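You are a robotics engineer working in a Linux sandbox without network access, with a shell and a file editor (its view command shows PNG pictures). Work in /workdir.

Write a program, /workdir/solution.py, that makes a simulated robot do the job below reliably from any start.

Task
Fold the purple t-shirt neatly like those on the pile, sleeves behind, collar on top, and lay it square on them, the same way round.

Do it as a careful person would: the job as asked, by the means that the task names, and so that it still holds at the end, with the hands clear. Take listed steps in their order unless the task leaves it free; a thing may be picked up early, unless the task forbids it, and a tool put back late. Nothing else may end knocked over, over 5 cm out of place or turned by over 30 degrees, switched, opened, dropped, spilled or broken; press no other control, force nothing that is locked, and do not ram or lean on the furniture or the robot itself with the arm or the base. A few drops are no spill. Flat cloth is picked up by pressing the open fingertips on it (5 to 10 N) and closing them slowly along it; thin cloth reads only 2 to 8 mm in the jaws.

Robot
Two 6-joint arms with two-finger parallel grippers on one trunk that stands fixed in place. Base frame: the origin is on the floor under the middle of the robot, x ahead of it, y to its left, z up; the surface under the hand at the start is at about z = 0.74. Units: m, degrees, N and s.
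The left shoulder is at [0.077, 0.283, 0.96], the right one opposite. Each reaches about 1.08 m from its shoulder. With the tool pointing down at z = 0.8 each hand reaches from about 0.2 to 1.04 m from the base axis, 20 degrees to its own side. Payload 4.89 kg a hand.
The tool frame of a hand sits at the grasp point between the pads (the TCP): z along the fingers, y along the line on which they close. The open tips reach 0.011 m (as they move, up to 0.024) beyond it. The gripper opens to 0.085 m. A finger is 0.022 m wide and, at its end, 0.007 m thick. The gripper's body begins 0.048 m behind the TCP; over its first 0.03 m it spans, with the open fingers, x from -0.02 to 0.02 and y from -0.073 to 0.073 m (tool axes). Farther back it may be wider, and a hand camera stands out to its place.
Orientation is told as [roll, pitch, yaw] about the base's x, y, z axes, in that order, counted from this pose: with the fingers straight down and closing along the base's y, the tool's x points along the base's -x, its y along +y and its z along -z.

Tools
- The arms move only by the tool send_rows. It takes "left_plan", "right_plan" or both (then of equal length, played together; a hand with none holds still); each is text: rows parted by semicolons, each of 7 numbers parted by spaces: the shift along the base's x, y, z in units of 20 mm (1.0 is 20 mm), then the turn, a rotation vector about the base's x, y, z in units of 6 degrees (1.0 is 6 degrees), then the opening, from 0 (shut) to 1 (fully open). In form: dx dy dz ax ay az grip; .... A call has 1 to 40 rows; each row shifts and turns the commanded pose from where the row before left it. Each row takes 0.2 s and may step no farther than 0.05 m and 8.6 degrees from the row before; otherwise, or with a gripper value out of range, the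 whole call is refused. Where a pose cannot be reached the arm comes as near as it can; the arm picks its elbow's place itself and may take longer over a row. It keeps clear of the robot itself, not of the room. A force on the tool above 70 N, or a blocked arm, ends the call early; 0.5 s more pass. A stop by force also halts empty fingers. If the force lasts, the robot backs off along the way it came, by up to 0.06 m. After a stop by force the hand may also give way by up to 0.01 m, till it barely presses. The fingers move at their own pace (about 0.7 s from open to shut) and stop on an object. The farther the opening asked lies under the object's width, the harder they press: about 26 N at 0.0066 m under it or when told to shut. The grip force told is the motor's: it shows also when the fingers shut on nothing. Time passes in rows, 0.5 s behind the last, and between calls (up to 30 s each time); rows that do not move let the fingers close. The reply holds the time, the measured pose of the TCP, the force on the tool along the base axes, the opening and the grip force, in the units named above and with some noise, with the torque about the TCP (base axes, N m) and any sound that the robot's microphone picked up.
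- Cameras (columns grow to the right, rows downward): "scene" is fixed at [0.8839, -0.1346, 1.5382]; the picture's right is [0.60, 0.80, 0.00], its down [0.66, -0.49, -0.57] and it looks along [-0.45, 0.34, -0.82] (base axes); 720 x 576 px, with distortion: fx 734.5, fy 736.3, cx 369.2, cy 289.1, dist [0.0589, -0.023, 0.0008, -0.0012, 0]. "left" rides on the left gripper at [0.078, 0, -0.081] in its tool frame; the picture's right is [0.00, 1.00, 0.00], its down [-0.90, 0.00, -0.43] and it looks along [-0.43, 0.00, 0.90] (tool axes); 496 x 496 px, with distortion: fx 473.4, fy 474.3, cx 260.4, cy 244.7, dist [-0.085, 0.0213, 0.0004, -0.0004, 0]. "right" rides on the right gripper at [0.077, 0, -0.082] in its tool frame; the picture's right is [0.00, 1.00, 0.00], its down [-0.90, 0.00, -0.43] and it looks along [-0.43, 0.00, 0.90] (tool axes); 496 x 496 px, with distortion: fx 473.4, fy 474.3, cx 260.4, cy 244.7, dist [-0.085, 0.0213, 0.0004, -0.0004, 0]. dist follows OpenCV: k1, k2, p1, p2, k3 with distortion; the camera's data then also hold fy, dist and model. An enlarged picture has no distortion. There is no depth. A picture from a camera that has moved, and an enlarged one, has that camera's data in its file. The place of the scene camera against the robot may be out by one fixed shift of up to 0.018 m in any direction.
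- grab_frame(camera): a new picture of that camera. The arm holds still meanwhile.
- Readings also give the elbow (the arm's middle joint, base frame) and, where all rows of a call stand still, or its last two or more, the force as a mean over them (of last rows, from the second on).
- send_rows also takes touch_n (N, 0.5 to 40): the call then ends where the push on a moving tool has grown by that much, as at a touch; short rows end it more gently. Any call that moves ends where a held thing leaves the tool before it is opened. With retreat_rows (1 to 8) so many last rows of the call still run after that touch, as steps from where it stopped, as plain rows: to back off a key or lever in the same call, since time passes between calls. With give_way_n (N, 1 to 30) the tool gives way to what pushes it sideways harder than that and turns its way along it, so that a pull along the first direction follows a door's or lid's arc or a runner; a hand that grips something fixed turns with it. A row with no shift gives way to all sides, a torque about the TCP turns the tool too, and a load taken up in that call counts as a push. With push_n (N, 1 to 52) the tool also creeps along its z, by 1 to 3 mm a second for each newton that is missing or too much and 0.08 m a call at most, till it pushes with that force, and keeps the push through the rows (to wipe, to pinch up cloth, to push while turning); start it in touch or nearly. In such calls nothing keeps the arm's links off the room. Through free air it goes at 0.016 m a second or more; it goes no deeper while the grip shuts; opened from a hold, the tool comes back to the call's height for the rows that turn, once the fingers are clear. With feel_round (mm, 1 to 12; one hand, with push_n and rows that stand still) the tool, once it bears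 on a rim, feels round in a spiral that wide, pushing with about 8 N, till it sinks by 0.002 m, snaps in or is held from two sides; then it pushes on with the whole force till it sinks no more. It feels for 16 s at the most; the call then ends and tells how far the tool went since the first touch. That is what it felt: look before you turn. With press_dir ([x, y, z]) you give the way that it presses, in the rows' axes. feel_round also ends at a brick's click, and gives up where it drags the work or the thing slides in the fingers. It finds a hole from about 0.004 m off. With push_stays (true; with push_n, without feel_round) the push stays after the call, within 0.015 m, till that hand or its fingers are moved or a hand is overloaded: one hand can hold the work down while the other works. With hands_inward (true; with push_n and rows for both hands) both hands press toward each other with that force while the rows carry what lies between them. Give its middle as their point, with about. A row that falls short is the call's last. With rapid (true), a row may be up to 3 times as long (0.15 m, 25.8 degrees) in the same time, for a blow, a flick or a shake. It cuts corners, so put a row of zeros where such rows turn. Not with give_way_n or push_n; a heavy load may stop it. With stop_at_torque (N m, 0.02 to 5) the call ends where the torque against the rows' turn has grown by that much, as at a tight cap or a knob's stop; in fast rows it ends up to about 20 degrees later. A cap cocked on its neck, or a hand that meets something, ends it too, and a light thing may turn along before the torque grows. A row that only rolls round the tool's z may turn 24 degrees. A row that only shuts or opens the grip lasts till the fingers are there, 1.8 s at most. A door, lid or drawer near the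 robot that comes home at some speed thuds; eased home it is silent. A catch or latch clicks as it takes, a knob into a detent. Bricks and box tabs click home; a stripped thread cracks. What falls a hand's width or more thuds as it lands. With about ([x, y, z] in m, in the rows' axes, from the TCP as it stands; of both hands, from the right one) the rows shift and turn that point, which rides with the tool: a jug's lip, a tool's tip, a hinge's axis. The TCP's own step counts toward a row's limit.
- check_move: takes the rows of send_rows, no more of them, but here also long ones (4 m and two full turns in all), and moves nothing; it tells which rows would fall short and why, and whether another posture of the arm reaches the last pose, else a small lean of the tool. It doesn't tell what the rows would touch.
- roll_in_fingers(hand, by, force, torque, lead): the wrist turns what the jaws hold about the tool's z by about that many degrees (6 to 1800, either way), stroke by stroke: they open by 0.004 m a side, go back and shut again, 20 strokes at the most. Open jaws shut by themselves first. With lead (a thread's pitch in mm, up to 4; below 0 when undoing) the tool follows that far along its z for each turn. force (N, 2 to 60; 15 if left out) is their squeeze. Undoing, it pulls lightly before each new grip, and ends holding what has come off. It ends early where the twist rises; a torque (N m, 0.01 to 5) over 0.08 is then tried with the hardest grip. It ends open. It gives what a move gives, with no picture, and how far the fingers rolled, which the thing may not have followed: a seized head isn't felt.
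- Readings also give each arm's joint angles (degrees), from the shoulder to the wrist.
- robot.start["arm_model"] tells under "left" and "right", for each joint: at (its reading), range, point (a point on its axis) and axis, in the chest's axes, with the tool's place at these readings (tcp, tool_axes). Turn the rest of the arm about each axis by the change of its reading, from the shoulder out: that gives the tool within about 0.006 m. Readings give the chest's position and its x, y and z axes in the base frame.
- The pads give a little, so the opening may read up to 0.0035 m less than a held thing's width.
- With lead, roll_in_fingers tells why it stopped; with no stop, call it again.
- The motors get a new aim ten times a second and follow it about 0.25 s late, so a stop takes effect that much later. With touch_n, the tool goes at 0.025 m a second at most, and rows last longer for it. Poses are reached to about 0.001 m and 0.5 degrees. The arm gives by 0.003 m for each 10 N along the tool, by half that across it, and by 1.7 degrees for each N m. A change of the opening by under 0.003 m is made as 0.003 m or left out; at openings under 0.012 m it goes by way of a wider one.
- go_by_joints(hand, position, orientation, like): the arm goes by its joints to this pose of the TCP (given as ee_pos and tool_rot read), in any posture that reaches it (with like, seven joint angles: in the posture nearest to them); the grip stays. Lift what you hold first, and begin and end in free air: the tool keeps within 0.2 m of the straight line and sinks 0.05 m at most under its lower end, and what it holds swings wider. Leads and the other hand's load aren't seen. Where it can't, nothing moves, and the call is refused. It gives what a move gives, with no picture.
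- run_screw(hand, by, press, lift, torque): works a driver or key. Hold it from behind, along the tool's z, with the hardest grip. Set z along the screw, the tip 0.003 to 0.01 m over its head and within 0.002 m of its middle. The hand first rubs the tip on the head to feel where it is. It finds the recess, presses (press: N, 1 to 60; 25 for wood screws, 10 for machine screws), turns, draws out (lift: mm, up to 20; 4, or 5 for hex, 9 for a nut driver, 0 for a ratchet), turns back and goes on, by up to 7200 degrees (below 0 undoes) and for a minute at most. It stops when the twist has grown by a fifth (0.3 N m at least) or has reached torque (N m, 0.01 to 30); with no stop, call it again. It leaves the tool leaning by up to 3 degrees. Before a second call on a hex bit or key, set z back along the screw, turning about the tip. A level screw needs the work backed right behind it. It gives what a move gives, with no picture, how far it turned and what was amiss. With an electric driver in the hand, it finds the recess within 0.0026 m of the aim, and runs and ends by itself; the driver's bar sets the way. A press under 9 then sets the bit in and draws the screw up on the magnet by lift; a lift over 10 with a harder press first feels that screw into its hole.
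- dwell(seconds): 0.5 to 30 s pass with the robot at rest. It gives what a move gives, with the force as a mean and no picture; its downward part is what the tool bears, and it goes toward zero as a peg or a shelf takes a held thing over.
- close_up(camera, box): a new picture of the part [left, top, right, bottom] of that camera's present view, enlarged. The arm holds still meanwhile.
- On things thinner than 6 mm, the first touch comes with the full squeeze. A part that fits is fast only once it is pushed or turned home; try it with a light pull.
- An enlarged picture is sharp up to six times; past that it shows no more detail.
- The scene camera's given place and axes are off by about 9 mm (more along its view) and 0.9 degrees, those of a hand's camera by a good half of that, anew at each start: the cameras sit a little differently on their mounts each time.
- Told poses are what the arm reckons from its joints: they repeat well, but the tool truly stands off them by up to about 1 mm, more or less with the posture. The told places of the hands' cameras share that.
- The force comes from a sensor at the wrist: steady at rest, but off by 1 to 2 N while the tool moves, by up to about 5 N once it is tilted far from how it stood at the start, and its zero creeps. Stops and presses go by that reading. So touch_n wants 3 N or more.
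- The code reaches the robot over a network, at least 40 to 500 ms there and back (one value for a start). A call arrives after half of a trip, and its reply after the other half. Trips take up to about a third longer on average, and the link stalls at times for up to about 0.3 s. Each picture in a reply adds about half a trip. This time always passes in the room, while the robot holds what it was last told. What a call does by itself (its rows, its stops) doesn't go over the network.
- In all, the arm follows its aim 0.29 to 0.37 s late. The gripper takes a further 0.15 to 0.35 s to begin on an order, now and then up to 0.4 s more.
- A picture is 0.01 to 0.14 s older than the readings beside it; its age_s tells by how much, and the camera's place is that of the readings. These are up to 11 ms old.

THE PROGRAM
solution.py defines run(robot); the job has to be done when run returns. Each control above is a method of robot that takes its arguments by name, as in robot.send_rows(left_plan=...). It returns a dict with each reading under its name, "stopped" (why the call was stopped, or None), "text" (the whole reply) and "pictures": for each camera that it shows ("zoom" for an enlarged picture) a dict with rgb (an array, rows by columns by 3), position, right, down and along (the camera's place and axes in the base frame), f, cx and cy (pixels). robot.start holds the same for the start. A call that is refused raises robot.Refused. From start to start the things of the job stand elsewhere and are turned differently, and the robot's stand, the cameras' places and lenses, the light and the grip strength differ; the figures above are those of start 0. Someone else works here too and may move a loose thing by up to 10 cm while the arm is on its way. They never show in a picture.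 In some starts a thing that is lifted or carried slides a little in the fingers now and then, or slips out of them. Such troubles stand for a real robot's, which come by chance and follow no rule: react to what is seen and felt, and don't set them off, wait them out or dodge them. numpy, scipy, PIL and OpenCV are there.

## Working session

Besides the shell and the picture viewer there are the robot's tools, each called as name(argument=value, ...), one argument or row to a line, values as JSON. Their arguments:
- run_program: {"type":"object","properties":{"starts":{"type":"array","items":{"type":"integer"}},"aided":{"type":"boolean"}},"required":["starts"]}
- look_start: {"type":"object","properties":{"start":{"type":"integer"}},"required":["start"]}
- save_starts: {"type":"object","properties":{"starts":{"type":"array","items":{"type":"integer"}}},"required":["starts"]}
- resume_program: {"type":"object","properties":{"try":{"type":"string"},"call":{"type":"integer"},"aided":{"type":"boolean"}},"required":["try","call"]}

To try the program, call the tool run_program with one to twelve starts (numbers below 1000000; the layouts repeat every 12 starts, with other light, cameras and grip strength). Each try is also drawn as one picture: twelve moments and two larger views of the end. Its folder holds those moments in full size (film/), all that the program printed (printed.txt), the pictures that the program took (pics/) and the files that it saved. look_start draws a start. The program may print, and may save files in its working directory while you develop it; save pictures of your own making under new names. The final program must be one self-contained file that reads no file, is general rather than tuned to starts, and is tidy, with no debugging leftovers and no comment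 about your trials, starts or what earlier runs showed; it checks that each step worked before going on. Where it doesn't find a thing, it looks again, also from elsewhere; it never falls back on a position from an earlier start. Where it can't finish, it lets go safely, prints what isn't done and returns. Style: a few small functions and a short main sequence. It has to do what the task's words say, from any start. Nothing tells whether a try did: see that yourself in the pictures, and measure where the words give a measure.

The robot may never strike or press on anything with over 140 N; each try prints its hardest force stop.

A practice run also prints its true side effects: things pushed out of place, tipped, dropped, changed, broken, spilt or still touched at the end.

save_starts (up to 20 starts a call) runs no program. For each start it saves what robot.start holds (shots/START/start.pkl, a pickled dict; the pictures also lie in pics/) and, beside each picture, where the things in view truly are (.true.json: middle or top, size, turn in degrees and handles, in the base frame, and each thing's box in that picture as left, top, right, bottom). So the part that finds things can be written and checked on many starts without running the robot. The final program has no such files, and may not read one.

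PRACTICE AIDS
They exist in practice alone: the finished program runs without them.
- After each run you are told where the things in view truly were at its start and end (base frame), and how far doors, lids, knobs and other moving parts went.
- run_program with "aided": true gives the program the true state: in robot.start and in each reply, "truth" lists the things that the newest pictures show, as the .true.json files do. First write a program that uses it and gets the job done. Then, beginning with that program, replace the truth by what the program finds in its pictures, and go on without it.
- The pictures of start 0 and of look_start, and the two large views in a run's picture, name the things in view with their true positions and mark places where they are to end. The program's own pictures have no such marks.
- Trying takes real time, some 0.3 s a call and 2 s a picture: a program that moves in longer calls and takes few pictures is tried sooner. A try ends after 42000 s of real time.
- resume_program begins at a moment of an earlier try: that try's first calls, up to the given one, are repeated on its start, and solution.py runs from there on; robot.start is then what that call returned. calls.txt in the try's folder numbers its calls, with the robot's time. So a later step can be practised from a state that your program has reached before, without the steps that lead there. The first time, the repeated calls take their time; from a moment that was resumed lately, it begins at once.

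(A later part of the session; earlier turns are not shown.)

run_program(
  starts=[0,1,2,3,4,5,6,7,8,9,10,11],
  aided=true,
)

```text
start 0: the program ran to its end; ended at 13 s after 65 calls; force stops 0; side effects: none; picture: runs/028_start0/film.png
truly, at the start (base frame, m): purple t-shirt middle [0.683, 0.095, 0.766], its own corners (two of the hem, then the upper outer ends) [[0.702, 0.094, 0.741], [0.652, 0.138, 0.741], [0.62, 0.166, 0.745], [0.768, 0.045, 0.741]], the middle of its top edge [0.647, 0.204, 0.741], 24% lying open; folded purple t-shirt middle [0.53, -0.288, 0.771], turned -84.0 degrees; folded purple t-shirt middle [0.542, -0.279, 0.75], turned -86.0 degrees
truly, at the end (base frame, m): purple t-shirt middle [0.683, 0.095, 0.766], its own corners (two of the hem, then the upper outer ends) [[0.702, 0.094, 0.741], [0.652, 0.138, 0.741], [0.62, 0.166, 0.745], [0.768, 0.045, 0.741]], the middle of its top edge [0.647, 0.204, 0.741], 24% lying open; folded purple t-shirt middle [0.53, -0.288, 0.771], turned -84.0 degrees; folded purple t-shirt middle [0.542, -0.279, 0.75], turned -86.0 degrees

start 1: the program ran to its end; ended at 14 s after 65 calls; force stops 0; side effects: none; picture: runs/028_start1/film.png
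truly, at the start (base frame, m): purple t-shirt middle [0.747, 0.122, 0.766], its own corners (two of the hem, then the upper outer ends) [[0.766, 0.124, 0.741], [0.711, 0.162, 0.741], [0.676, 0.185, 0.745], [0.838, 0.084, 0.741]], the middle of its top edge [0.698, 0.227, 0.741], 24% lying open; folded purple t-shirt middle [0.783, -0.168, 0.771], turned -57.0 degrees; folded purple t-shirt middle [0.788, -0.163, 0.75], turned -60.0 degrees
truly, at the end (base frame, m): purple t-shirt middle [0.747, 0.122, 0.766], its own corners (two of the hem, then the upper outer ends) [[0.766, 0.124, 0.741], [0.711, 0.162, 0.741], [0.676, 0.185, 0.745], [0.838, 0.084, 0.741]], the middle of its top edge [0.698, 0.227, 0.741], 24% lying open

start 2: the program ran to its end; ended at 7 s after 41 calls; force stops 0; side effects: none; picture: runs/028_start2/film.png
truly, at the start (base frame, m): purple t-shirt middle [0.566, -0.033, 0.766], its own corners (two of the hem, then the upper outer ends) [[0.582, -0.043, 0.741], [0.56, 0.02, 0.741], [0.545, 0.059, 0.745], [0.617, -0.118, 0.741]], the middle of its top edge [0.587, 0.08, 0.741], 24% lying open; folded purple t-shirt middle [0.516, -0.263, 0.771], turned -109.0 degrees; folded purple t-shirt middle [0.525, -0.26, 0.75], turned -112.0 degrees
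truly, at the end (base frame, m): purple t-shirt middle [0.566, -0.033, 0.766], its own corners (two of the hem, then the upper outer ends) [[0.582, -0.043, 0.741], [0.56, 0.02, 0.741], [0.545, 0.059, 0.745], [0.617, -0.118, 0.741]], the middle of its top edge [0.587, 0.08, 0.741], 24% lying open; folded purple t-shirt middle [0.516, -0.263, 0.771], turned -109.0 degrees; folded purple t-shirt middle [0.525, -0.26, 0.75], turned -112.0 degrees

start 3: the program ran to its end; ended at 9 s after 65 calls; force stops 0; side effects: none; picture: runs/028_start3/film.png
truly, at the start (base frame, m): purple t-shirt middle [0.67, 0.031, 0.766], its own corners (two of the hem, then the upper outer ends) [[0.686, 0.019, 0.741], [0.669, 0.084, 0.741], [0.658, 0.125, 0.745], [0.713, -0.058, 0.741]], the middle of its top edge [0.702, 0.141, 0.741], 24% lying open; folded purple t-shirt middle [0.626, -0.251, 0.771], turned -87.0 degrees; folded purple t-shirt middle [0.638, -0.245, 0.75], turned -89.0 degrees
truly, at the end (base frame, m): purple t-shirt middle [0.67, 0.031, 0.766], its own corners (two of the hem, then the upper outer ends) [[0.686, 0.019, 0.741], [0.669, 0.084, 0.741], [0.658, 0.125, 0.745], [0.713, -0.058, 0.741]], the middle of its top edge [0.702, 0.141, 0.741], 24% lying open

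start 4: the program ran to its end; ended at 7 s after 65 calls; force stops 0; side effects: none; picture: runs/028_start4/film.png
truly, at the start (base frame, m): purple t-shirt middle [0.604, 0.044, 0.766], its own corners (two of the hem, then the upper outer ends) [[0.623, 0.04, 0.741], [0.581, 0.092, 0.741], [0.554, 0.125, 0.745], [0.68, -0.019, 0.741]], the middle of its top edge [0.588, 0.158, 0.741], 24% lying open; folded purple t-shirt middle [0.567, -0.243, 0.771], turned -83.0 degrees; folded purple t-shirt middle [0.579, -0.233, 0.75], turned -86.0 degrees
truly, at the end (base frame, m): purple t-shirt middle [0.604, 0.044, 0.766], its own corners (two of the hem, then the upper outer ends) [[0.623, 0.04, 0.741], [0.581, 0.092, 0.741], [0.554, 0.125, 0.745], [0.68, -0.019, 0.741]], the middle of its top edge [0.588, 0.158, 0.741], 24% lying open; folded purple t-shirt middle [0.567, -0.243, 0.771], turned -83.0 degrees

start 5: the program ran to its end; ended at 17 s after 65 calls; force stops 0; side effects: none; picture: runs/028_start5/film.png
truly, at the start (base frame, m): purple t-shirt middle [0.587, -0.306, 0.766], its own corners (two of the hem, then the upper outer ends) [[0.606, -0.307, 0.741], [0.559, -0.26, 0.741], [0.528, -0.231, 0.745], [0.67, -0.36, 0.741]], the middle of its top edge [0.558, -0.194, 0.741], 24% lying open; folded purple t-shirt middle [0.512, -0.6, 0.771], turned -100.0 degrees; folded purple t-shirt middle [0.522, -0.602, 0.75], turned -103.0 degrees
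truly, at the end (base frame, m): purple t-shirt middle [0.587, -0.306, 0.766], its own corners (two of the hem, then the upper outer ends) [[0.606, -0.307, 0.741], [0.559, -0.26, 0.741], [0.528, -0.231, 0.745], [0.67, -0.36, 0.741]], the middle of its top edge [0.558, -0.194, 0.741], 24% lying open; folded purple t-shirt middle [0.512, -0.6, 0.771], turned -100.0 degrees; folded purple t-shirt middle [0.522, -0.602, 0.75], turned -103.0 degrees

start 6: the program ran to its end; ended at 26 s after 65 calls; force stops 0; side effects: none; picture: runs/028_start6/film.png
truly, at the start (base frame, m): purple t-shirt middle [0.657, 0.128, 0.766], its own corners (two of the hem, then the upper outer ends) [[0.672, 0.116, 0.741], [0.659, 0.182, 0.741], [0.651, 0.223, 0.745], [0.695, 0.037, 0.741]], the middle of its top edge [0.696, 0.237, 0.741], 24% lying open; folded purple t-shirt middle [0.566, -0.235, 0.771], turned -103.0 degrees; folded purple t-shirt middle [0.576, -0.235, 0.75], turned -106.0 degrees
truly, at the end (base frame, m): purple t-shirt middle [0.657, 0.128, 0.766], its own corners (two of the hem, then the upper outer ends) [[0.672, 0.116, 0.741], [0.659, 0.182, 0.741], [0.651, 0.223, 0.745], [0.695, 0.037, 0.741]], the middle of its top edge [0.696, 0.237, 0.741], 24% lying open; folded purple t-shirt middle [0.566, -0.235, 0.771], turned -103.0 degrees

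start 7: the program ran to its end; ended at 21 s after 65 calls; force stops 0; side effects: none; picture: runs/028_start7/film.png
truly, at the start (base frame, m): purple t-shirt middle [0.681, 0.133, 0.766], its own corners (two of the hem, then the upper outer ends) [[0.699, 0.13, 0.741], [0.656, 0.181, 0.741], [0.629, 0.213, 0.745], [0.758, 0.072, 0.741]], the middle of its top edge [0.661, 0.247, 0.741], 24% lying open; folded purple t-shirt middle [0.59, -0.363, 0.771], turned -66.0 degrees; folded purple t-shirt middle [0.597, -0.357, 0.75], turned -69.0 degrees
truly, at the end (base frame, m): purple t-shirt middle [0.681, 0.133, 0.766], its own corners (two of the hem, then the upper outer ends) [[0.699, 0.13, 0.741], [0.656, 0.181, 0.741], [0.629, 0.213, 0.745], [0.758, 0.072, 0.741]], the middle of its top edge [0.661, 0.247, 0.741], 24% lying open; folded purple t-shirt middle [0.59, -0.363, 0.771], turned -66.0 degrees; folded purple t-shirt middle [0.597, -0.357, 0.75], turned -69.0 degrees

start 8: the program ran to its end; ended at 21 s after 65 calls; force stops 0; side effects: none; picture: runs/028_start8/film.png
truly, at the start (base frame, m): purple t-shirt middle [0.484, -0.038, 0.766], its own corners (two of the hem, then the upper outer ends) [[0.5, -0.048, 0.741], [0.478, 0.015, 0.741], [0.463, 0.054, 0.745], [0.535, -0.123, 0.741]], the middle of its top edge [0.505, 0.075, 0.741], 24% lying open; folded purple t-shirt middle [0.384, -0.368, 0.771], turned -114.0 degrees; folded purple t-shirt middle [0.393, -0.363, 0.75], turned -116.0 degrees
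truly, at the end (base frame, m): purple t-shirt middle [0.484, -0.038, 0.766], its own corners (two of the hem, then the upper outer ends) [[0.5, -0.048, 0.741], [0.478, 0.015, 0.741], [0.463, 0.054, 0.745], [0.535, -0.123, 0.741]], the middle of its top edge [0.505, 0.075, 0.741], 24% lying open; folded purple t-shirt middle [0.384, -0.368, 0.771], turned -114.0 degrees; folded purple t-shirt middle [0.393, -0.363, 0.75], turned -116.0 degrees

start 9: the program ran to its end; ended at 11 s after 65 calls; force stops 0; side effects: none; picture: runs/028_start9/film.png
truly, at the start (base frame, m): purple t-shirt middle [0.675, 0.068, 0.766], its own corners (two of the hem, then the upper outer ends) [[0.692, 0.06, 0.741], [0.663, 0.12, 0.741], [0.645, 0.158, 0.745], [0.734, -0.011, 0.741]], the middle of its top edge [0.685, 0.183, 0.741], 24% lying open; folded purple t-shirt middle [0.576, -0.186, 0.771], turned -56.0 degrees; folded purple t-shirt middle [0.58, -0.18, 0.75], turned -58.0 degrees
truly, at the end (base frame, m): purple t-shirt middle [0.675, 0.068, 0.766], its own corners (two of the hem, then the upper outer ends) [[0.692, 0.06, 0.741], [0.663, 0.12, 0.741], [0.645, 0.158, 0.745], [0.734, -0.011, 0.741]], the middle of its top edge [0.685, 0.183, 0.741], 24% lying open

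start 10: the program ran to its end; ended at 10 s after 65 calls; force stops 0; side effects: none; picture: runs/028_start10/film.png
truly, at the start (base frame, m): purple t-shirt middle [0.593, 0.093, 0.766], its own corners (two of the hem, then the upper outer ends) [[0.611, 0.087, 0.741], [0.574, 0.143, 0.741], [0.551, 0.178, 0.745], [0.662, 0.023, 0.741]], the middle of its top edge [0.587, 0.208, 0.741], 24% lying open; folded purple t-shirt middle [0.507, -0.298, 0.771], turned -87.0 degrees; folded purple t-shirt middle [0.518, -0.292, 0.75], turned -90.0 degrees
truly, at the end (base frame, m): purple t-shirt middle [0.593, 0.093, 0.766], its own corners (two of the hem, then the upper outer ends) [[0.611, 0.087, 0.741], [0.574, 0.143, 0.741], [0.551, 0.178, 0.745], [0.662, 0.023, 0.741]], the middle of its top edge [0.587, 0.208, 0.741], 24% lying open; folded purple t-shirt middle [0.507, -0.298, 0.771], turned -87.0 degrees; folded purple t-shirt middle [0.518, -0.292, 0.75], turned -90.0 degrees

start 11: the program ran to its end; ended at 27 s after 65 calls; force stops 0; side effects: none; picture: runs/028_start11/film.png
truly, at the start (base frame, m): purple t-shirt middle [0.638, -0.04, 0.766], its own corners (two of the hem, then the upper outer ends) [[0.657, -0.04, 0.741], [0.606, 0.003, 0.741], [0.574, 0.03, 0.745], [0.724, -0.088, 0.741]], the middle of its top edge [0.6, 0.069, 0.741], 24% lying open; folded purple t-shirt middle [0.618, -0.321, 0.771], turned -80.0 degrees; folded purple t-shirt middle [0.629, -0.309, 0.75], turned -83.0 degrees; peg bowl middle [0.945, -0.6, 0.766], turned 90.0 degrees
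truly, at the end (base frame, m): purple t-shirt middle [0.638, -0.04, 0.766], its own corners (two of the hem, then the upper outer ends) [[0.657, -0.04, 0.741], [0.606, 0.003, 0.741], [0.574, 0.03, 0.745], [0.724, -0.088, 0.741]], the middle of its top edge [0.6, 0.069, 0.741], 24% lying open; folded purple t-shirt middle [0.618, -0.321, 0.771], turned -80.0 degrees
```

```bash
cd /workdir/runs; for k in 0 1 2 3 4 5 8 9 10 6 7 11; do grep -v "^\[" 028_start$k/log.txt; done
```

```text
site 0.97 0.163 180 side -1 far 0.17
  left slant 10 lean [ -0.  -0. -10.] 0/24:1 0/24:1 0/32:1 0/44:1 -15/24:ok -15/24:ok -15/32:1 -15/44:1
  left slant 20 lean [ -0.  -0. -20.] 0/24:1 0/24:1 0/32:1 0/44:1 -15/24:ok -15/24:ok -15/32:1 -15/44:1
  left slant 30 lean [ -0.  -0. -30.] 0/24:1 0/24:1 0/32:1 0/44:1 -15/24:ok -15/24:ok -15/32:1 -15/44:1
site 0.97 0.163 180 side -1 far 0.225
  left slant 10 lean [ -0.  -0. -10.] 0/30:1 0/30:1 0/32:1 0/44:1 -15/30:5 -15/30:5 -15/32:6 -15/44:6
  left slant 20 lean [ -0.  -0. -20.] 0/30:1 0/30:1 0/32:1 0/44:1 -15/30:ok -15/30:ok -15/32:ok -15/44:ok
  left slant 30 lean [ -0.  -0. -30.] 0/30:1 0/30:1 0/32:1 0/44:1 -15/30:ok -15/30:ok -15/32:ok -15/44:ok
site 0.97 0.163 180 side 1 far 0.17
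  left slant 0 lean [ 0. 18.  0.] 0/27:ok 0/20:ok 0/32:ok 0/44:ok 15/27:ok 15/20:ok 15/32:ok 15/44:ok
site 0.97 0.163 180 side 1 far 0.225
  left slant 0 lean [ 0. 18.  0.] 0/27:ok 0/20:ok 0/32:ok 0/44:ok 15/27:ok 15/20:ok 15/32:ok 15/44:ok
site 0.94 0.165 182 side -1 far 0.17
  left slant 10 lean [  2.   0. -10.] 0/13:ok 0/20:ok 0/32:8 0/44:8 -15/12:ok -15/20:ok -15/32:ok -15/44:ok
  left slant 20 lean [  2.   1. -20.] 0/13:ok 0/20:ok 0/32:8 0/44:ok -15/13:ok -15/20:ok -15/32:ok -15/44:ok
  left slant 30 lean [  2.   1. -30.] 0/14:ok 0/20:ok 0/32:8 0/44:ok -15/13:ok -15/20:ok -15/32:ok -15/44:ok
site 0.94 0.165 182 side -1 far 0.225
  left slant 10 lean [  2.   0. -10.] 0/33:7 0/32:7 0/32:7 0/44:7 -15/32:7 -15/31:8 -15/32:7 -15/44:6
  left slant 20 lean [  2.   1. -20.] 0/33:8 0/32:8 0/32:8 0/44:8 -15/33:7 -15/31:7 -15/32:7 -15/44:ok
  left slant 30 lean [  2.   1. -30.] 0/34:8 0/32:8 0/32:8 0/44:8 -15/33:5 -15/31:5 -15/32:5 -15/44:ok
site 0.94 0.165 182 side 1 far 0.17
  left slant 0 lean [ 2. 12.  0.] 0/18:ok 0/20:ok 0/32:ok 0/44:ok 15/17:ok 15/20:ok 15/32:ok 15/44:ok
site 0.94 0.165 182 side 1 far 0.225
  left slant 0 lean [ 2. 12.  0.] 0/18:ok 0/20:ok 0/32:ok 0/44:ok 15/17:ok 15/20:ok 15/32:ok 15/44:ok
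site 0.97 0.2 175 side -1 far 0.17
  left slant 10 lean [ -5.  -1. -10.] 0/33:1 0/33:1 0/33:1 0/44:1 -15/34:ok -15/34:ok -15/34:ok -15/44:ok
  left slant 20 lean [ -5.  -2. -20.] 0/33:1 0/33:1 0/33:1 0/44:1 -15/34:ok -15/34:ok -15/34:ok -15/44:ok
  left slant 30 lean [ -5.  -3. -30.] 0/33:1 0/33:1 0/33:1 0/44:1 -15/34:ok -15/34:ok -15/34:ok -15/44:ok
site 0.97 0.2 175 side -1 far 0.225
  left slant 10 lean [ -5.  -1. -10.] reach reach reach reach reach reach reach reach
  left slant 20 lean [ -5.  -2. -20.] reach reach reach reach reach reach reach reach
  left slant 30 lean [ -5.  -3. -30.] reach reach reach reach reach reach reach reach
site 0.97 0.2 175 side 1 far 0.17
  left slant 0 lean [-5. 10. -1.] 0/15:ok 0/20:ok 0/32:ok 0/44:ok 15/16:ok 15/20:ok 15/32:ok 15/44:ok
site 0.97 0.2 175 side 1 far 0.225
  left slant 0 lean [-5. 10. -1.] 0/15:ok 0/20:ok 0/32:11 0/44:11 15/16:ok 15/20:ok 15/32:ok 15/44:ok
site 0.96 0.17 188 side -1 far 0.17
  left slant 10 lean [  8.   1. -10.] 0/8:ok 0/20:ok 0/32:ok 0/44:ok -15/6:ok -15/20:ok -15/32:ok -15/44:ok
  left slant 20 lean [  8.   3. -20.] 0/10:ok 0/20:ok 0/32:ok 0/44:ok -15/8:ok -15/20:ok -15/32:ok -15/44:ok
  left slant 30 lean [  8.   4. -30.] 0/12:ok 0/20:ok 0/32:ok 0/44:ok -15/10:ok -15/20:ok -15/32:ok -15/44:ok
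site 0.96 0.17 188 side -1 far 0.225
  left slant 10 lean [  8.   1. -10.] 0/20:ok 0/20:ok 0/32:6 0/44:7 -15/18:ok -15/20:ok -15/32:ok -15/44:ok
  left slant 20 lean [  8.   3. -20.] 0/22:ok 0/20:ok 0/32:7 0/44:7 -15/20:ok -15/20:ok -15/32:ok -15/44:ok
  left slant 30 lean [  8.   4. -30.] 0/24:7 0/20:ok 0/32:7 0/44:7 -15/22:ok -15/20:ok -15/32:ok -15/44:ok
site 0.96 0.17 188 side 1 far 0.17
  left slant 0 lean [ 8. 22.  3.] 0/33:ok 0/20:ok 0/32:ok 0/44:ok 15/31:ok 15/20:ok 15/32:ok 15/44:ok
site 0.96 0.17 188 side 1 far 0.225
  left slant 0 lean [ 8. 22.  3.] 0/33:ok 0/20:ok 0/32:ok 0/44:ok 15/31:ok 15/20:ok 15/32:ok 15/44:ok
site 0.85 0.21 180 side -1 far 0.17
  left slant 10 lean [ -0.  -0. -10.] 0/14:ok 0/20:ok 0/32:ok 0/44:ok -15/14:ok -15/20:ok -15/32:ok -15/44:ok
  left slant 20 lean [ -0.  -0. -20.] 0/14:ok 0/20:ok 0/32:ok 0/44:ok -15/14:ok -15/20:ok -15/32:ok -15/44:ok
  left slant 30 lean [ -0.  -0. -30.] 0/14:ok 0/20:ok 0/32:ok 0/44:ok -15/14:ok -15/20:ok -15/32:ok -15/44:ok
site 0.85 0.21 180 side -1 far 0.225
  left slant 10 lean [ -0.  -0. -10.] 0/32:ok 0/32:ok 0/32:ok 0/44:ok -15/30:ok -15/30:ok -15/32:ok -15/44:ok
  left slant 20 lean [ -0.  -0. -20.] 0/32:ok 0/32:ok 0/32:ok 0/44:ok -15/30:ok -15/30:ok -15/32:ok -15/44:ok
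  left slant 30 lean [ -0.  -0. -30.] 0/32:ok 0/32:ok 0/32:ok 0/44:ok -15/30:ok -15/30:ok -15/32:ok -15/44:ok
site 0.85 0.21 180 side 1 far 0.17
  left slant 0 lean [0. 0. 0.] 0/0:ok 0/20:ok 0/32:ok 0/44:ok 15/0:ok 15/20:ok 15/32:ok 15/44:ok
site 0.85 0.21 180 side 1 far 0.225
  left slant 0 lean [0. 0. 0.] 0/0:ok 0/20:ok 0/32:ok 0/44:ok 15/0:ok 15/20:ok 15/32:ok 15/44:ok
site 0.87 0.25 185 side -1 far 0.17
  left slant 10 lean [  5.   1. -10.] 0/19:ok 0/20:ok 0/32:ok 0/44:ok -15/18:ok -15/20:ok -15/32:ok -15/44:ok
  left slant 20 lean [  5.   2. -20.] 0/21:ok 0/20:ok 0/32:ok 0/44:ok -15/19:ok -15/20:ok -15/32:ok -15/44:ok
  left slant 30 lean [  5.   3. -30.] 0/22:ok 0/20:ok 0/32:ok 0/44:ok -15/21:ok -15/20:ok -15/32:ok -15/44:ok
site 0.87 0.25 185 side -1 far 0.225
  left slant 10 lean [  5.   1. -10.] 0/34:ok 0/33:ok 0/33:ok 0/44:ok -15/33:ok -15/32:ok -15/32:ok -15/44:ok
  left slant 20 lean [  5.   2. -20.] 0/35:ok 0/33:ok 0/33:ok 0/44:ok -15/34:ok -15/32:ok -15/32:ok -15/44:ok
  left slant 30 lean [  5.   3. -30.] 0/37:ok 0/33:ok 0/33:ok 0/44:ok -15/35:ok -15/32:ok -15/32:ok -15/44:ok
site 0.87 0.25 185 side 1 far 0.17
  left slant 0 lean [5. 0. 0.] 0/0:ok 0/20:ok 0/32:ok 0/44:ok 15/-1:ok 15/20:ok 15/32:ok 15/44:ok
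site 0.87 0.25 185 side 1 far 0.225
  left slant 0 lean [5. 0. 0.] 0/0:ok 0/20:ok 0/32:8 0/44:ok 15/-1:ok 15/20:ok 15/32:ok 15/44:ok
site 0.99 0.17 180 side -1 far 0.17
  left slant 10 lean [ -0.   2. -10.] 0/37:1 0/34:1 0/34:1 0/44:1 -15/35:1 -15/32:1 -15/32:1 -15/44:1
  left slant 20 lean [ -0.   2. -20.] 0/37:1 0/34:1 0/34:1 0/44:1 -15/35:1 -15/32:1 -15/32:1 -15/44:1
  left slant 30 lean [ -0.   2. -30.] 0/37:1 0/34:1 0/34:1 0/44:1 -15/35:1 -15/32:4 -15/32:4 -15/44:1
site 0.99 0.17 180 side -1 far 0.225
  left slant 10 lean [ -0.   2. -10.] 0/32:1 0/29:1 0/32:1 0/44:1 -15/32:ok -15/29:ok -15/32:ok -15/44:ok
  left slant 20 lean [ -0.   2. -20.] 0/32:1 0/29:1 0/32:1 0/44:1 -15/32:ok -15/29:ok -15/32:ok -15/44:ok
  left slant 30 lean [ -0.   2. -30.] 0/32:1 0/29:1 0/32:1 0/44:1 -15/32:ok -15/29:ok -15/32:ok -15/44:ok
site 0.99 0.17 180 side 1 far 0.17
  left slant 0 lean [ 0. 22.  0.] 0/33:ok 0/20:ok 0/32:ok 0/44:ok 15/33:ok 15/20:ok 15/32:ok 15/44:ok
site 0.99 0.17 180 side 1 far 0.225
  left slant 0 lean [ 0. 22.  0.] 0/33:ok 0/20:ok 0/32:ok 0/44:ok 15/33:ok 15/20:ok 15/32:ok 15/44:ok
site 0.94 0.165 172 side -1 far 0.17
  left slant 10 lean [ -8.  -1. -10.] 0/29:1 0/29:1 0/32:1 0/44:1 -15/31:1 -15/31:1 -15/32:1 -15/44:1
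  left slant 20 lean [ -8.  -3. -20.] 0/29:1 0/29:1 0/32:1 0/44:1 -15/31:1 -15/31:1 -15/32:1 -15/44:1
  left slant 30 lean [ -8.  -4. -30.] 0/29:1 0/29:1 0/32:1 0/44:1 -15/31:1 -15/31:1 -15/32:1 -15/44:1
site 0.94 0.165 172 side -1 far 0.225
  left slant 10 lean [ -8.  -1. -10.] 0/22:ok 0/22:ok 0/32:5 0/44:5 -15/24:ok -15/24:ok -15/32:ok -15/44:ok
  left slant 20 lean [ -8.  -3. -20.] 0/22:ok 0/22:ok 0/32:1 0/44:1 -15/24:ok -15/24:ok -15/32:ok -15/44:ok
  left slant 30 lean [ -8.  -4. -30.] 0/22:ok 0/22:ok 0/32:1 0/44:1 -15/24:ok -15/24:ok -15/32:ok -15/44:ok
site 0.94 0.165 172 side 1 far 0.17
  left slant 0 lean [-8.  6. -1.] 0/9:ok 0/20:ok 0/32:ok 0/44:ok 15/11:ok 15/20:ok 15/32:ok 15/44:ok
site 0.94 0.165 172 side 1 far 0.225
  left slant 0 lean [-8.  6. -1.] 0/9:ok 0/20:ok 0/32:11 0/44:12 15/11:ok 15/20:ok 15/32:ok 15/44:ok
site 0.86 0.21 172 side -1 far 0.17
  left slant 10 lean [ -8.  -1. -10.] 0/29:ok 0/29:ok 0/32:ok 0/44:ok -15/31:ok -15/31:ok -15/32:ok -15/44:ok
  left slant 20 lean [ -8.  -3. -20.] 0/29:ok 0/29:ok 0/32:ok 0/44:ok -15/31:ok -15/31:ok -15/32:ok -15/44:ok
  left slant 30 lean [ -8.  -4. -30.] 0/29:ok 0/29:ok 0/32:ok 0/44:ok -15/31:ok -15/31:ok -15/32:ok -15/44:ok
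site 0.86 0.21 172 side -1 far 0.225
  left slant 10 lean [ -8.  -1. -10.] 0/27:ok 0/27:ok 0/32:ok 0/44:ok -15/29:ok -15/29:ok -15/32:ok -15/44:ok
  left slant 20 lean [ -8.  -3. -20.] 0/27:ok 0/27:ok 0/32:ok 0/44:ok -15/29:ok -15/29:ok -15/32:ok -15/44:ok
  left slant 30 lean [ -8.  -4. -30.] 0/27:ok 0/27:ok 0/32:ok 0/44:ok -15/29:ok -15/29:ok -15/32:ok -15/44:ok
site 0.86 0.21 172 side 1 far 0.17
  left slant 0 lean [-8.  0.  0.] 0/0:ok 0/20:ok 0/32:ok 0/44:ok 15/2:ok 15/20:ok 15/32:ok 15/44:ok
site 0.86 0.21 172 side 1 far 0.225
  left slant 0 lean [-8.  0.  0.] 0/0:11 0/20:ok 0/32:7 0/44:ok 15/2:ok 15/20:ok 15/32:ok 15/44:ok
site 0.92 0.1 180 side -1 far 0.17
  left slant 10 lean [ -0.  -0. -10.] 0/0:ok 0/20:ok 0/32:ok 0/44:ok -15/0:ok -15/20:ok -15/32:ok -15/44:ok
  left slant 20 lean [ -0.  -0. -20.] 0/0:ok 0/20:ok 0/32:ok 0/44:ok -15/0:ok -15/20:ok -15/32:ok -15/44:ok
  left slant 30 lean [ -0.  -0. -30.] 0/0:ok 0/20:ok 0/32:ok 0/44:ok -15/0:ok -15/20:ok -15/32:ok -15/44:ok
site 0.92 0.1 180 side -1 far 0.225
  left slant 10 lean [ -0.  -0. -10.] 0/10:ok 0/20:ok 0/32:7 0/44:7 -15/10:ok -15/20:ok -15/32:ok -15/44:ok
  left slant 20 lean [ -0.  -0. -20.] 0/10:ok 0/20:ok 0/32:8 0/44:7 -15/10:ok -15/20:ok -15/32:ok -15/44:ok
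  left slant 30 lean [ -0.  -0. -30.] 0/10:ok 0/20:5 0/32:8 0/44:7 -15/10:ok -15/20:ok -15/32:ok -15/44:ok
site 0.92 0.1 180 side 1 far 0.17
  left slant 0 lean [ 0. 14.  0.] 0/21:ok 0/20:ok 0/32:ok 0/44:ok 15/21:ok 15/20:ok 15/32:ok 15/44:ok
site 0.92 0.1 180 side 1 far 0.225
  left slant 0 lean [ 0. 14.  0.] 0/21:ok 0/20:ok 0/32:ok 0/44:ok 15/21:ok 15/20:ok 15/32:ok 15/44:ok
site 0.84 0.04 180 side -1 far 0.17
  left slant 10 lean [ -0.  -0. -10.] 0/0:ok 0/20:ok 0/32:ok 0/44:ok -15/0:ok -15/20:ok -15/32:ok -15/44:ok
  left slant 20 lean [ -0.  -0. -20.] 0/0:ok 0/20:ok 0/32:ok 0/44:ok -15/0:ok -15/20:ok -15/32:ok -15/44:ok
  left slant 30 lean [ -0.  -0. -30.] 0/0:ok 0/20:ok 0/32:ok 0/44:ok -15/0:ok -15/20:ok -15/32:ok -15/44:ok
site 0.84 0.04 180 side -1 far 0.225
  left slant 10 lean [ -0.  -0. -10.] 0/0:ok 0/20:ok 0/32:ok 0/44:ok -15/0:ok -15/20:ok -15/32:ok -15/44:ok
  left slant 20 lean [ -0.  -0. -20.] 0/0:ok 0/20:ok 0/32:ok 0/44:ok -15/0:ok -15/20:ok -15/32:ok -15/44:ok
  left slant 30 lean [ -0.  -0. -30.] 0/0:ok 0/20:ok 0/32:ok 0/44:ok -15/0:ok -15/20:ok -15/32:ok -15/44:ok
site 0.84 0.04 180 side 1 far 0.17
  left slant 0 lean [0. 6. 0.] 0/9:ok 0/20:ok 0/32:ok 0/44:ok 15/9:ok 15/20:ok 15/32:ok 15/44:ok
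site 0.84 0.04 180 side 1 far 0.225
  left slant 0 lean [0. 6. 0.] 0/9:ok 0/20:ok 0/32:ok 0/44:ok 15/9:ok 15/20:ok 15/32:ok 15/44:ok
site 0.94 0.03 180 side -1 far 0.17
  left slant 10 lean [ -0.  -0. -10.] 0/0:ok 0/20:ok 0/32:1 0/44:1 -15/0:ok -15/20:ok -15/32:ok -15/44:ok
  left slant 20 lean [ -0.  -0. -20.] 0/0:ok 0/20:ok 0/32:ok 0/44:ok -15/0:ok -15/20:ok -15/32:ok -15/44:ok
  left slant 30 lean [ -0.  -0. -30.] 0/0:ok 0/20:ok 0/32:ok 0/44:ok -15/0:ok -15/20:ok -15/32:ok -15/44:ok
site 0.94 0.03 180 side -1 far 0.225
  left slant 10 lean [ -0.  -0. -10.] 0/0:ok 0/20:ok 0/32:1 0/44:1 -15/0:ok -15/20:ok -15/32:ok -15/44:ok
  left slant 20 lean [ -0.  -0. -20.] 0/0:ok 0/20:ok 0/32:1 0/44:1 -15/0:ok -15/20:ok -15/32:ok -15/44:ok
  left slant 30 lean [ -0.  -0. -30.] 0/0:ok 0/20:ok 0/32:1 0/44:1 -15/0:ok -15/20:ok -15/32:ok -15/44:ok
site 0.94 0.03 180 side 1 far 0.17
  left slant 0 lean [ 0. 32.  0.] 0/34:ok 0/20:9 0/32:ok 0/44:ok 15/34:ok 15/20:ok 15/32:ok 15/44:ok
site 0.94 0.03 180 side 1 far 0.225
  left slant 0 lean [ 0. 32.  0.] 0/34:ok 0/20:8 0/32:ok 0/44:ok 15/34:ok 15/20:9 15/32:ok 15/44:ok
```

```bash
cd /workdir/dev; awk '/## spread 0/{f=1} f{print}' ../runs/023_start250/log.txt | grep -v "send[0-9]* .*F=.*w=0.08.*w=0.08" | cut -c1-260 | grep -A0 "##\|stopped\|send1[0-9]\|send[5-9]" | head -70; python3 show.py 023 table,spread0,mishap,spread1,spread2,spread3,spread4,spread5 250,245 620 0.6 4
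```

```text
## spread 0 [-] tips58 Hold(kind='tips', places=[([0.556, 0.208]), ([0.676, 0.013])], run=Frame(origin=([ 0.385, -0.12 ]), axis=([0.529, 0.848 ])), flips=False)
[40 send14 t=54.4 real=151] l: [0.557, 0.208, 0.825] [0, 0, 32] F=[-1.1, 0.5, 0.7] w=0.0376 r: [0.677, 0.014, 0.825] [0, 0, 31] F=[0.4, 1.2, 0.1] w=0.0384 
--
[42 send17 t=60.0 real=586] l: [0.558, 0.207, 0.769] [0, 0, 32] F=[1.6, 0.0, 6.7] w=0.0064 r: [0.677, 0.014, 0.768] [0, 0, 33] F=[-0.2, 2.5, 5.3] w=0.0064 
[43 send13 t=61.6 real=732] l: [0.531, 0.186, 0.906] [0, 0, 35] F=[-0.4, 0.4, -0.4] w=0.0 r: [0.658, 0.003, 0.905] [0, 0, 35] F=[0.5, 0.4, -1.2] w=0.006 stopped in row 5 (left hand): the held thing left the tool; the commanded pose is now the measured one
## mishap stopped in row 5 (left hand): the held thing left the tool; the commanded pose is now the measured one
--
[46 send16 t=69.2 real=1033] r: [0.42, -0.419, 1.154] [0, 0, 0] F=[0.2, 0.9, -0.7] w=0.0852 
[47 send9 t=71.8 real=1042] l: [0.419, 0.42, 1.153] [0, 0, 0] F=[-0.9, -0.1, 0.5] w=0.0852 
--
## spread 1 [-] tips58 Hold(kind='tips', places=[([0.603, 0.203]), ([ 0.610, -0.025])], run=Frame(origin=([ 0.385, -0.12 ]), axis=([0.529, 0.848 ])), flips=False)
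[51 send12 t=78.7 real=1066] l: [0.603, 0.204, 0.824] [0, 0, 2] F=[-0.2, 0.4, 0.4] w=0.038 r: [0.61, -0.025, 0.824] [0, 0, 2] F=[0.3, 1.0, -0.5] w=0.038 
--
[53 send17 t=84.1 real=1567] l: [0.604, 0.203, 0.767] [0, 0, 2] F=[-0.1, -2.0, 6.4] w=0.0056 r: [0.611, -0.025, 0.77] [0, 0, 3] F=[1.4, 1.3, 6.5] w=0.0068 
[54 send14 t=87.8 real=1815] l: [0.356, 0.04, 1.211] [0, 0, 58] F=[-0.5, 1.1, -0.8] w=0.0028 r: [0.538, -0.076, 1.211] [0, 0, 58] F=[0.4, 0.7, -0.8] w=0.0032 
[55 send3 t=89.8 real=1912] l: [0.338, 0.051, 1.212] [0, 0, 58] F=[1.2, -0.8, -0.5] w=0.0028 r: [0.559, -0.088, 1.212] [0, 0, 58] F=[-1.7, 1.1, -0.9] w=0.0032 stopped in row 2 (left hand): the force on the tool changed by as much as was asked; the commanded po
--
[57 send6 t=96.6 real=2204] l: [0.525, 0.427, 0.814] [0, 0, 58] F=[-0.7, 0.2, 0.0] w=0.0256 r: [0.808, 0.24, 0.812] [-6, -22, 59] F=[1.0, 0.3, -1.0] w=0.0252 
--
## spread 2 [-] tips58 Hold(kind='tips', places=[([0.806, 0.246 ]), ([0.569, 0.040])], run=Frame(origin=([ 0.385, -0.12 ]), axis=([0.529, 0.848 ])), flips=False)
[64 send13 t=109.3 real=2242] l: [0.807, 0.247, 0.824] [0, 0, -49] F=[-1.0, 0.7, 0.2] w=0.038 r: [0.569, 0.04, 0.823] [-1, 0, -49] F=[0.1, -0.3, 0.1] w=0.038 
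--
[66 send17 t=114.7 real=2487] l: [0.807, 0.247, 0.769] [0, 0, -48] F=[-1.8, -0.9, 6.0] w=0.0068 r: [0.571, 0.042, 0.766] [1, 0, -48] F=[2.2, 1.1, 8.3] w=0.0036 
[67 send18 t=119.1 real=2788] l: [0.322, 0.062, 1.21] [0, 0, 58] F=[-0.6, 0.1, -0.3] w=0.0056 r: [0.574, -0.098, 1.209] [0, 0, 58] F=[0.4, -0.1, -0.6] w=0.0036 
[68 send2 t=121.2 real=2911] l: [0.301, 0.074, 1.213] [0, 0, 58] F=[1.6, 0.3, -0.4] w=0.0056 r: [0.595, -0.11, 1.212] [0, 0, 58] F=[-1.9, 1.7, -0.3] w=0.0036 stopped in row 2 (left hand): the force on the tool changed by as much as was asked; the commanded pos
--
[70 send6 t=128.0 real=3195] l: [0.49, 0.45, 0.814] [0, 0, 58] F=[-0.6, 0.8, -0.1] w=0.0256 r: [0.843, 0.217, 0.812] [-8, -25, 60] F=[0.5, 0.6, -0.3] w=0.0256 
--
## spread 3 [0.700 0.299 0.351 59] shoulders72 Hold(kind='shoulders', places=[([0.516, 0.435]), ([0.722, 0.326 ])], run=Frame(origin=([ 0.485, -0.16 ]), axis=([0.309, 0.951])), flips=False)
[77 send19 t=142.4 real=3241] l: [0.517, 0.434, 0.824] [0, 0, 62] F=[-0.7, 0.7, 0.2] w=0.0384 r: [0.718, 0.319, 0.826] [0, -22, 62] F=[0.6, 0.0, -0.7] w=0.038 
--
[79 send17 t=147.8 real=3479] l: [0.519, 0.436, 0.768] [0, 0, 63] F=[1.8, -1.9, 7.5] w=0.008 r: [0.718, 0.323, 0.77] [0, -22, 63] F=[-2.7, 4.0, 8.6] w=0.008 
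[80 send18 t=152.4 real=3727] l: [0.417, -0.012, 1.21] [0, 0, 72] F=[0.0, 0.0, -0.5] w=0.0068 r: [0.627, -0.081, 1.209] [0, 0, 72] F=[-0.7, 0.6, -1.0] w=0.0072 
[81 send2 t=154.4 real=3809] l: [0.397, -0.005, 1.211] [0, 0, 72] F=[-0.9, 0.7, -0.6] w=0.0028 r: [0.647, -0.087, 1.21] [0, 0, 72] F=[1.6, 0.2, -0.9] w=0.006 stopped in row 1 (left hand): the force on the tool changed by as much as was asked; the commanded pos
--
## mishap the cloth has slipped from the fingers
--
[85 send13 t=170.3 real=4087] l: [0.42, 0.42, 1.154] [0, 0, 0] F=[-0.2, 0.5, -0.8] w=0.0848 
--
## spread 4 [-] tips58 Hold(kind='tips', places=[([0.534, 0.391]), ([0.451, 0.086])], run=Frame(origin=([ 0.385, -0.12 ]), axis=([0.529, 0.848 ])), flips=False)
[89 send14 t=177.1 real=4107] l: [0.535, 0.392, 0.824] [0, 0, -15] F=[-1.4, 0.2, 0.6] w=0.038 r: [0.451, 0.087, 0.824] [0, 0, -15] F=[0.4, 0.1, -0.7] w=0.038 
--
[91 send17 t=182.6 real=4360] l: [0.534, 0.391, 0.77] [0, 0, -15] F=[-0.8, -1.9, 7.6] w=0.0064 r: [0.452, 0.086, 0.766] [0, 0, -15] F=[1.2, 0.3, 6.0] w=0.0036 
[92 send18 t=187.1 real=4625] l: [0.32, 0.062, 1.21] [0, 0, 58] F=[0.3, 0.6, -0.7] w=0.0048 r: [0.575, -0.099, 1.21] [0, 0, 58] F=[0.0, -0.1, -0.1] w=0.0032 
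[93 send2 t=189.3 real=4747] l: [0.298, 0.076, 1.213] [0, 0, 58] F=[1.2, -0.4, -0.8] w=0.0056 r: [0.6, -0.112, 1.213] [0, 0, 58] F=[-1.6, 1.4, -0.7] w=0.0036 stopped in row 2 (left hand): the force on the tool changed by as much as was asked; the commanded pos
--
[95 send6 t=196.1 real=5086] l: [0.486, 0.452, 0.815] [0, 0, 58] F=[-0.1, 0.3, 0.0] w=0.0256 r: [0.846, 0.214, 0.812] [-8, -25, 60] F=[0.1, -0.3, -0.8] w=0.0256 
--
## spread 5 [-] tips58 Hold(kind='tips', places=[([0.558, 0.425]), ([0.605 , 0.139])], run=Frame(origin=([ 0.385, -0.12 ]), axis=([0.529, 0.848 ])), flips=False)
[102 send15 t=209.0 real=5127] l: [0.559, 0.425, 0.824] [0, 0, 10] F=[-0.5, 0.4, 0.7] w=0.0384 r: [0.604, 0.14, 0.824] [0, 0, 9] F=[0.3, -0.1, -0.3] w=0.038 
--
[104 send17 t=214.4 real=5347] l: [0.56, 0.424, 0.768] [0, 0, 10] F=[-0.4, -1.9, 5.3] w=0.0076 r: [0.606, 0.14, 0.767] [1, 0, 10] F=[-0.5, 1.5, 7.0] w=0.0028 
[105 send18 t=218.8 real=5530] l: [0.331, 0.055, 1.211] [0, 0, 58] F=[-0.9, 0.6, 0.4] w=0.004 r: [0.564, -0.093, 1.209] [0, 0, 58] F=[-0.3, -0.1, -0.4] w=0.0028 
[106 send2 t=220.9 real=5600] l: [0.311, 0.068, 1.213] [0, 0, 58] F=[0.8, -0.9, 0.2] w=0.004 r: [0.585, -0.104, 1.211] [0, 0, 58] F=[-1.5, 1.2, 0.1] w=0.0028 stopped in row 2 (left hand): the force on the tool changed by as much as was asked; the commanded pos
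--
[108 send6 t=227.7 real=5917] l: [0.499, 0.444, 0.814] [0, 0, 58] F=[-0.9, 0.0, 0.0] w=0.026 r: [0.834, 0.223, 0.813] [-8, -24, 60] F=[1.5, -0.4, -0.2] w=0.0256 
--
## mishap the shirt did not come to lie flat
--
[111 send19 t=235.2 real=5939] r: [0.419, -0.42, 1.154] [0, 0, 0] F=[1.1, -0.3, 0.1] w=0.0848 
[112 send9 t=237.8 real=5947] l: [0.42, 0.421, 1.154] [0, 0, 0] F=[-0.6, -0.2, 0.0] w=0.0848 
```

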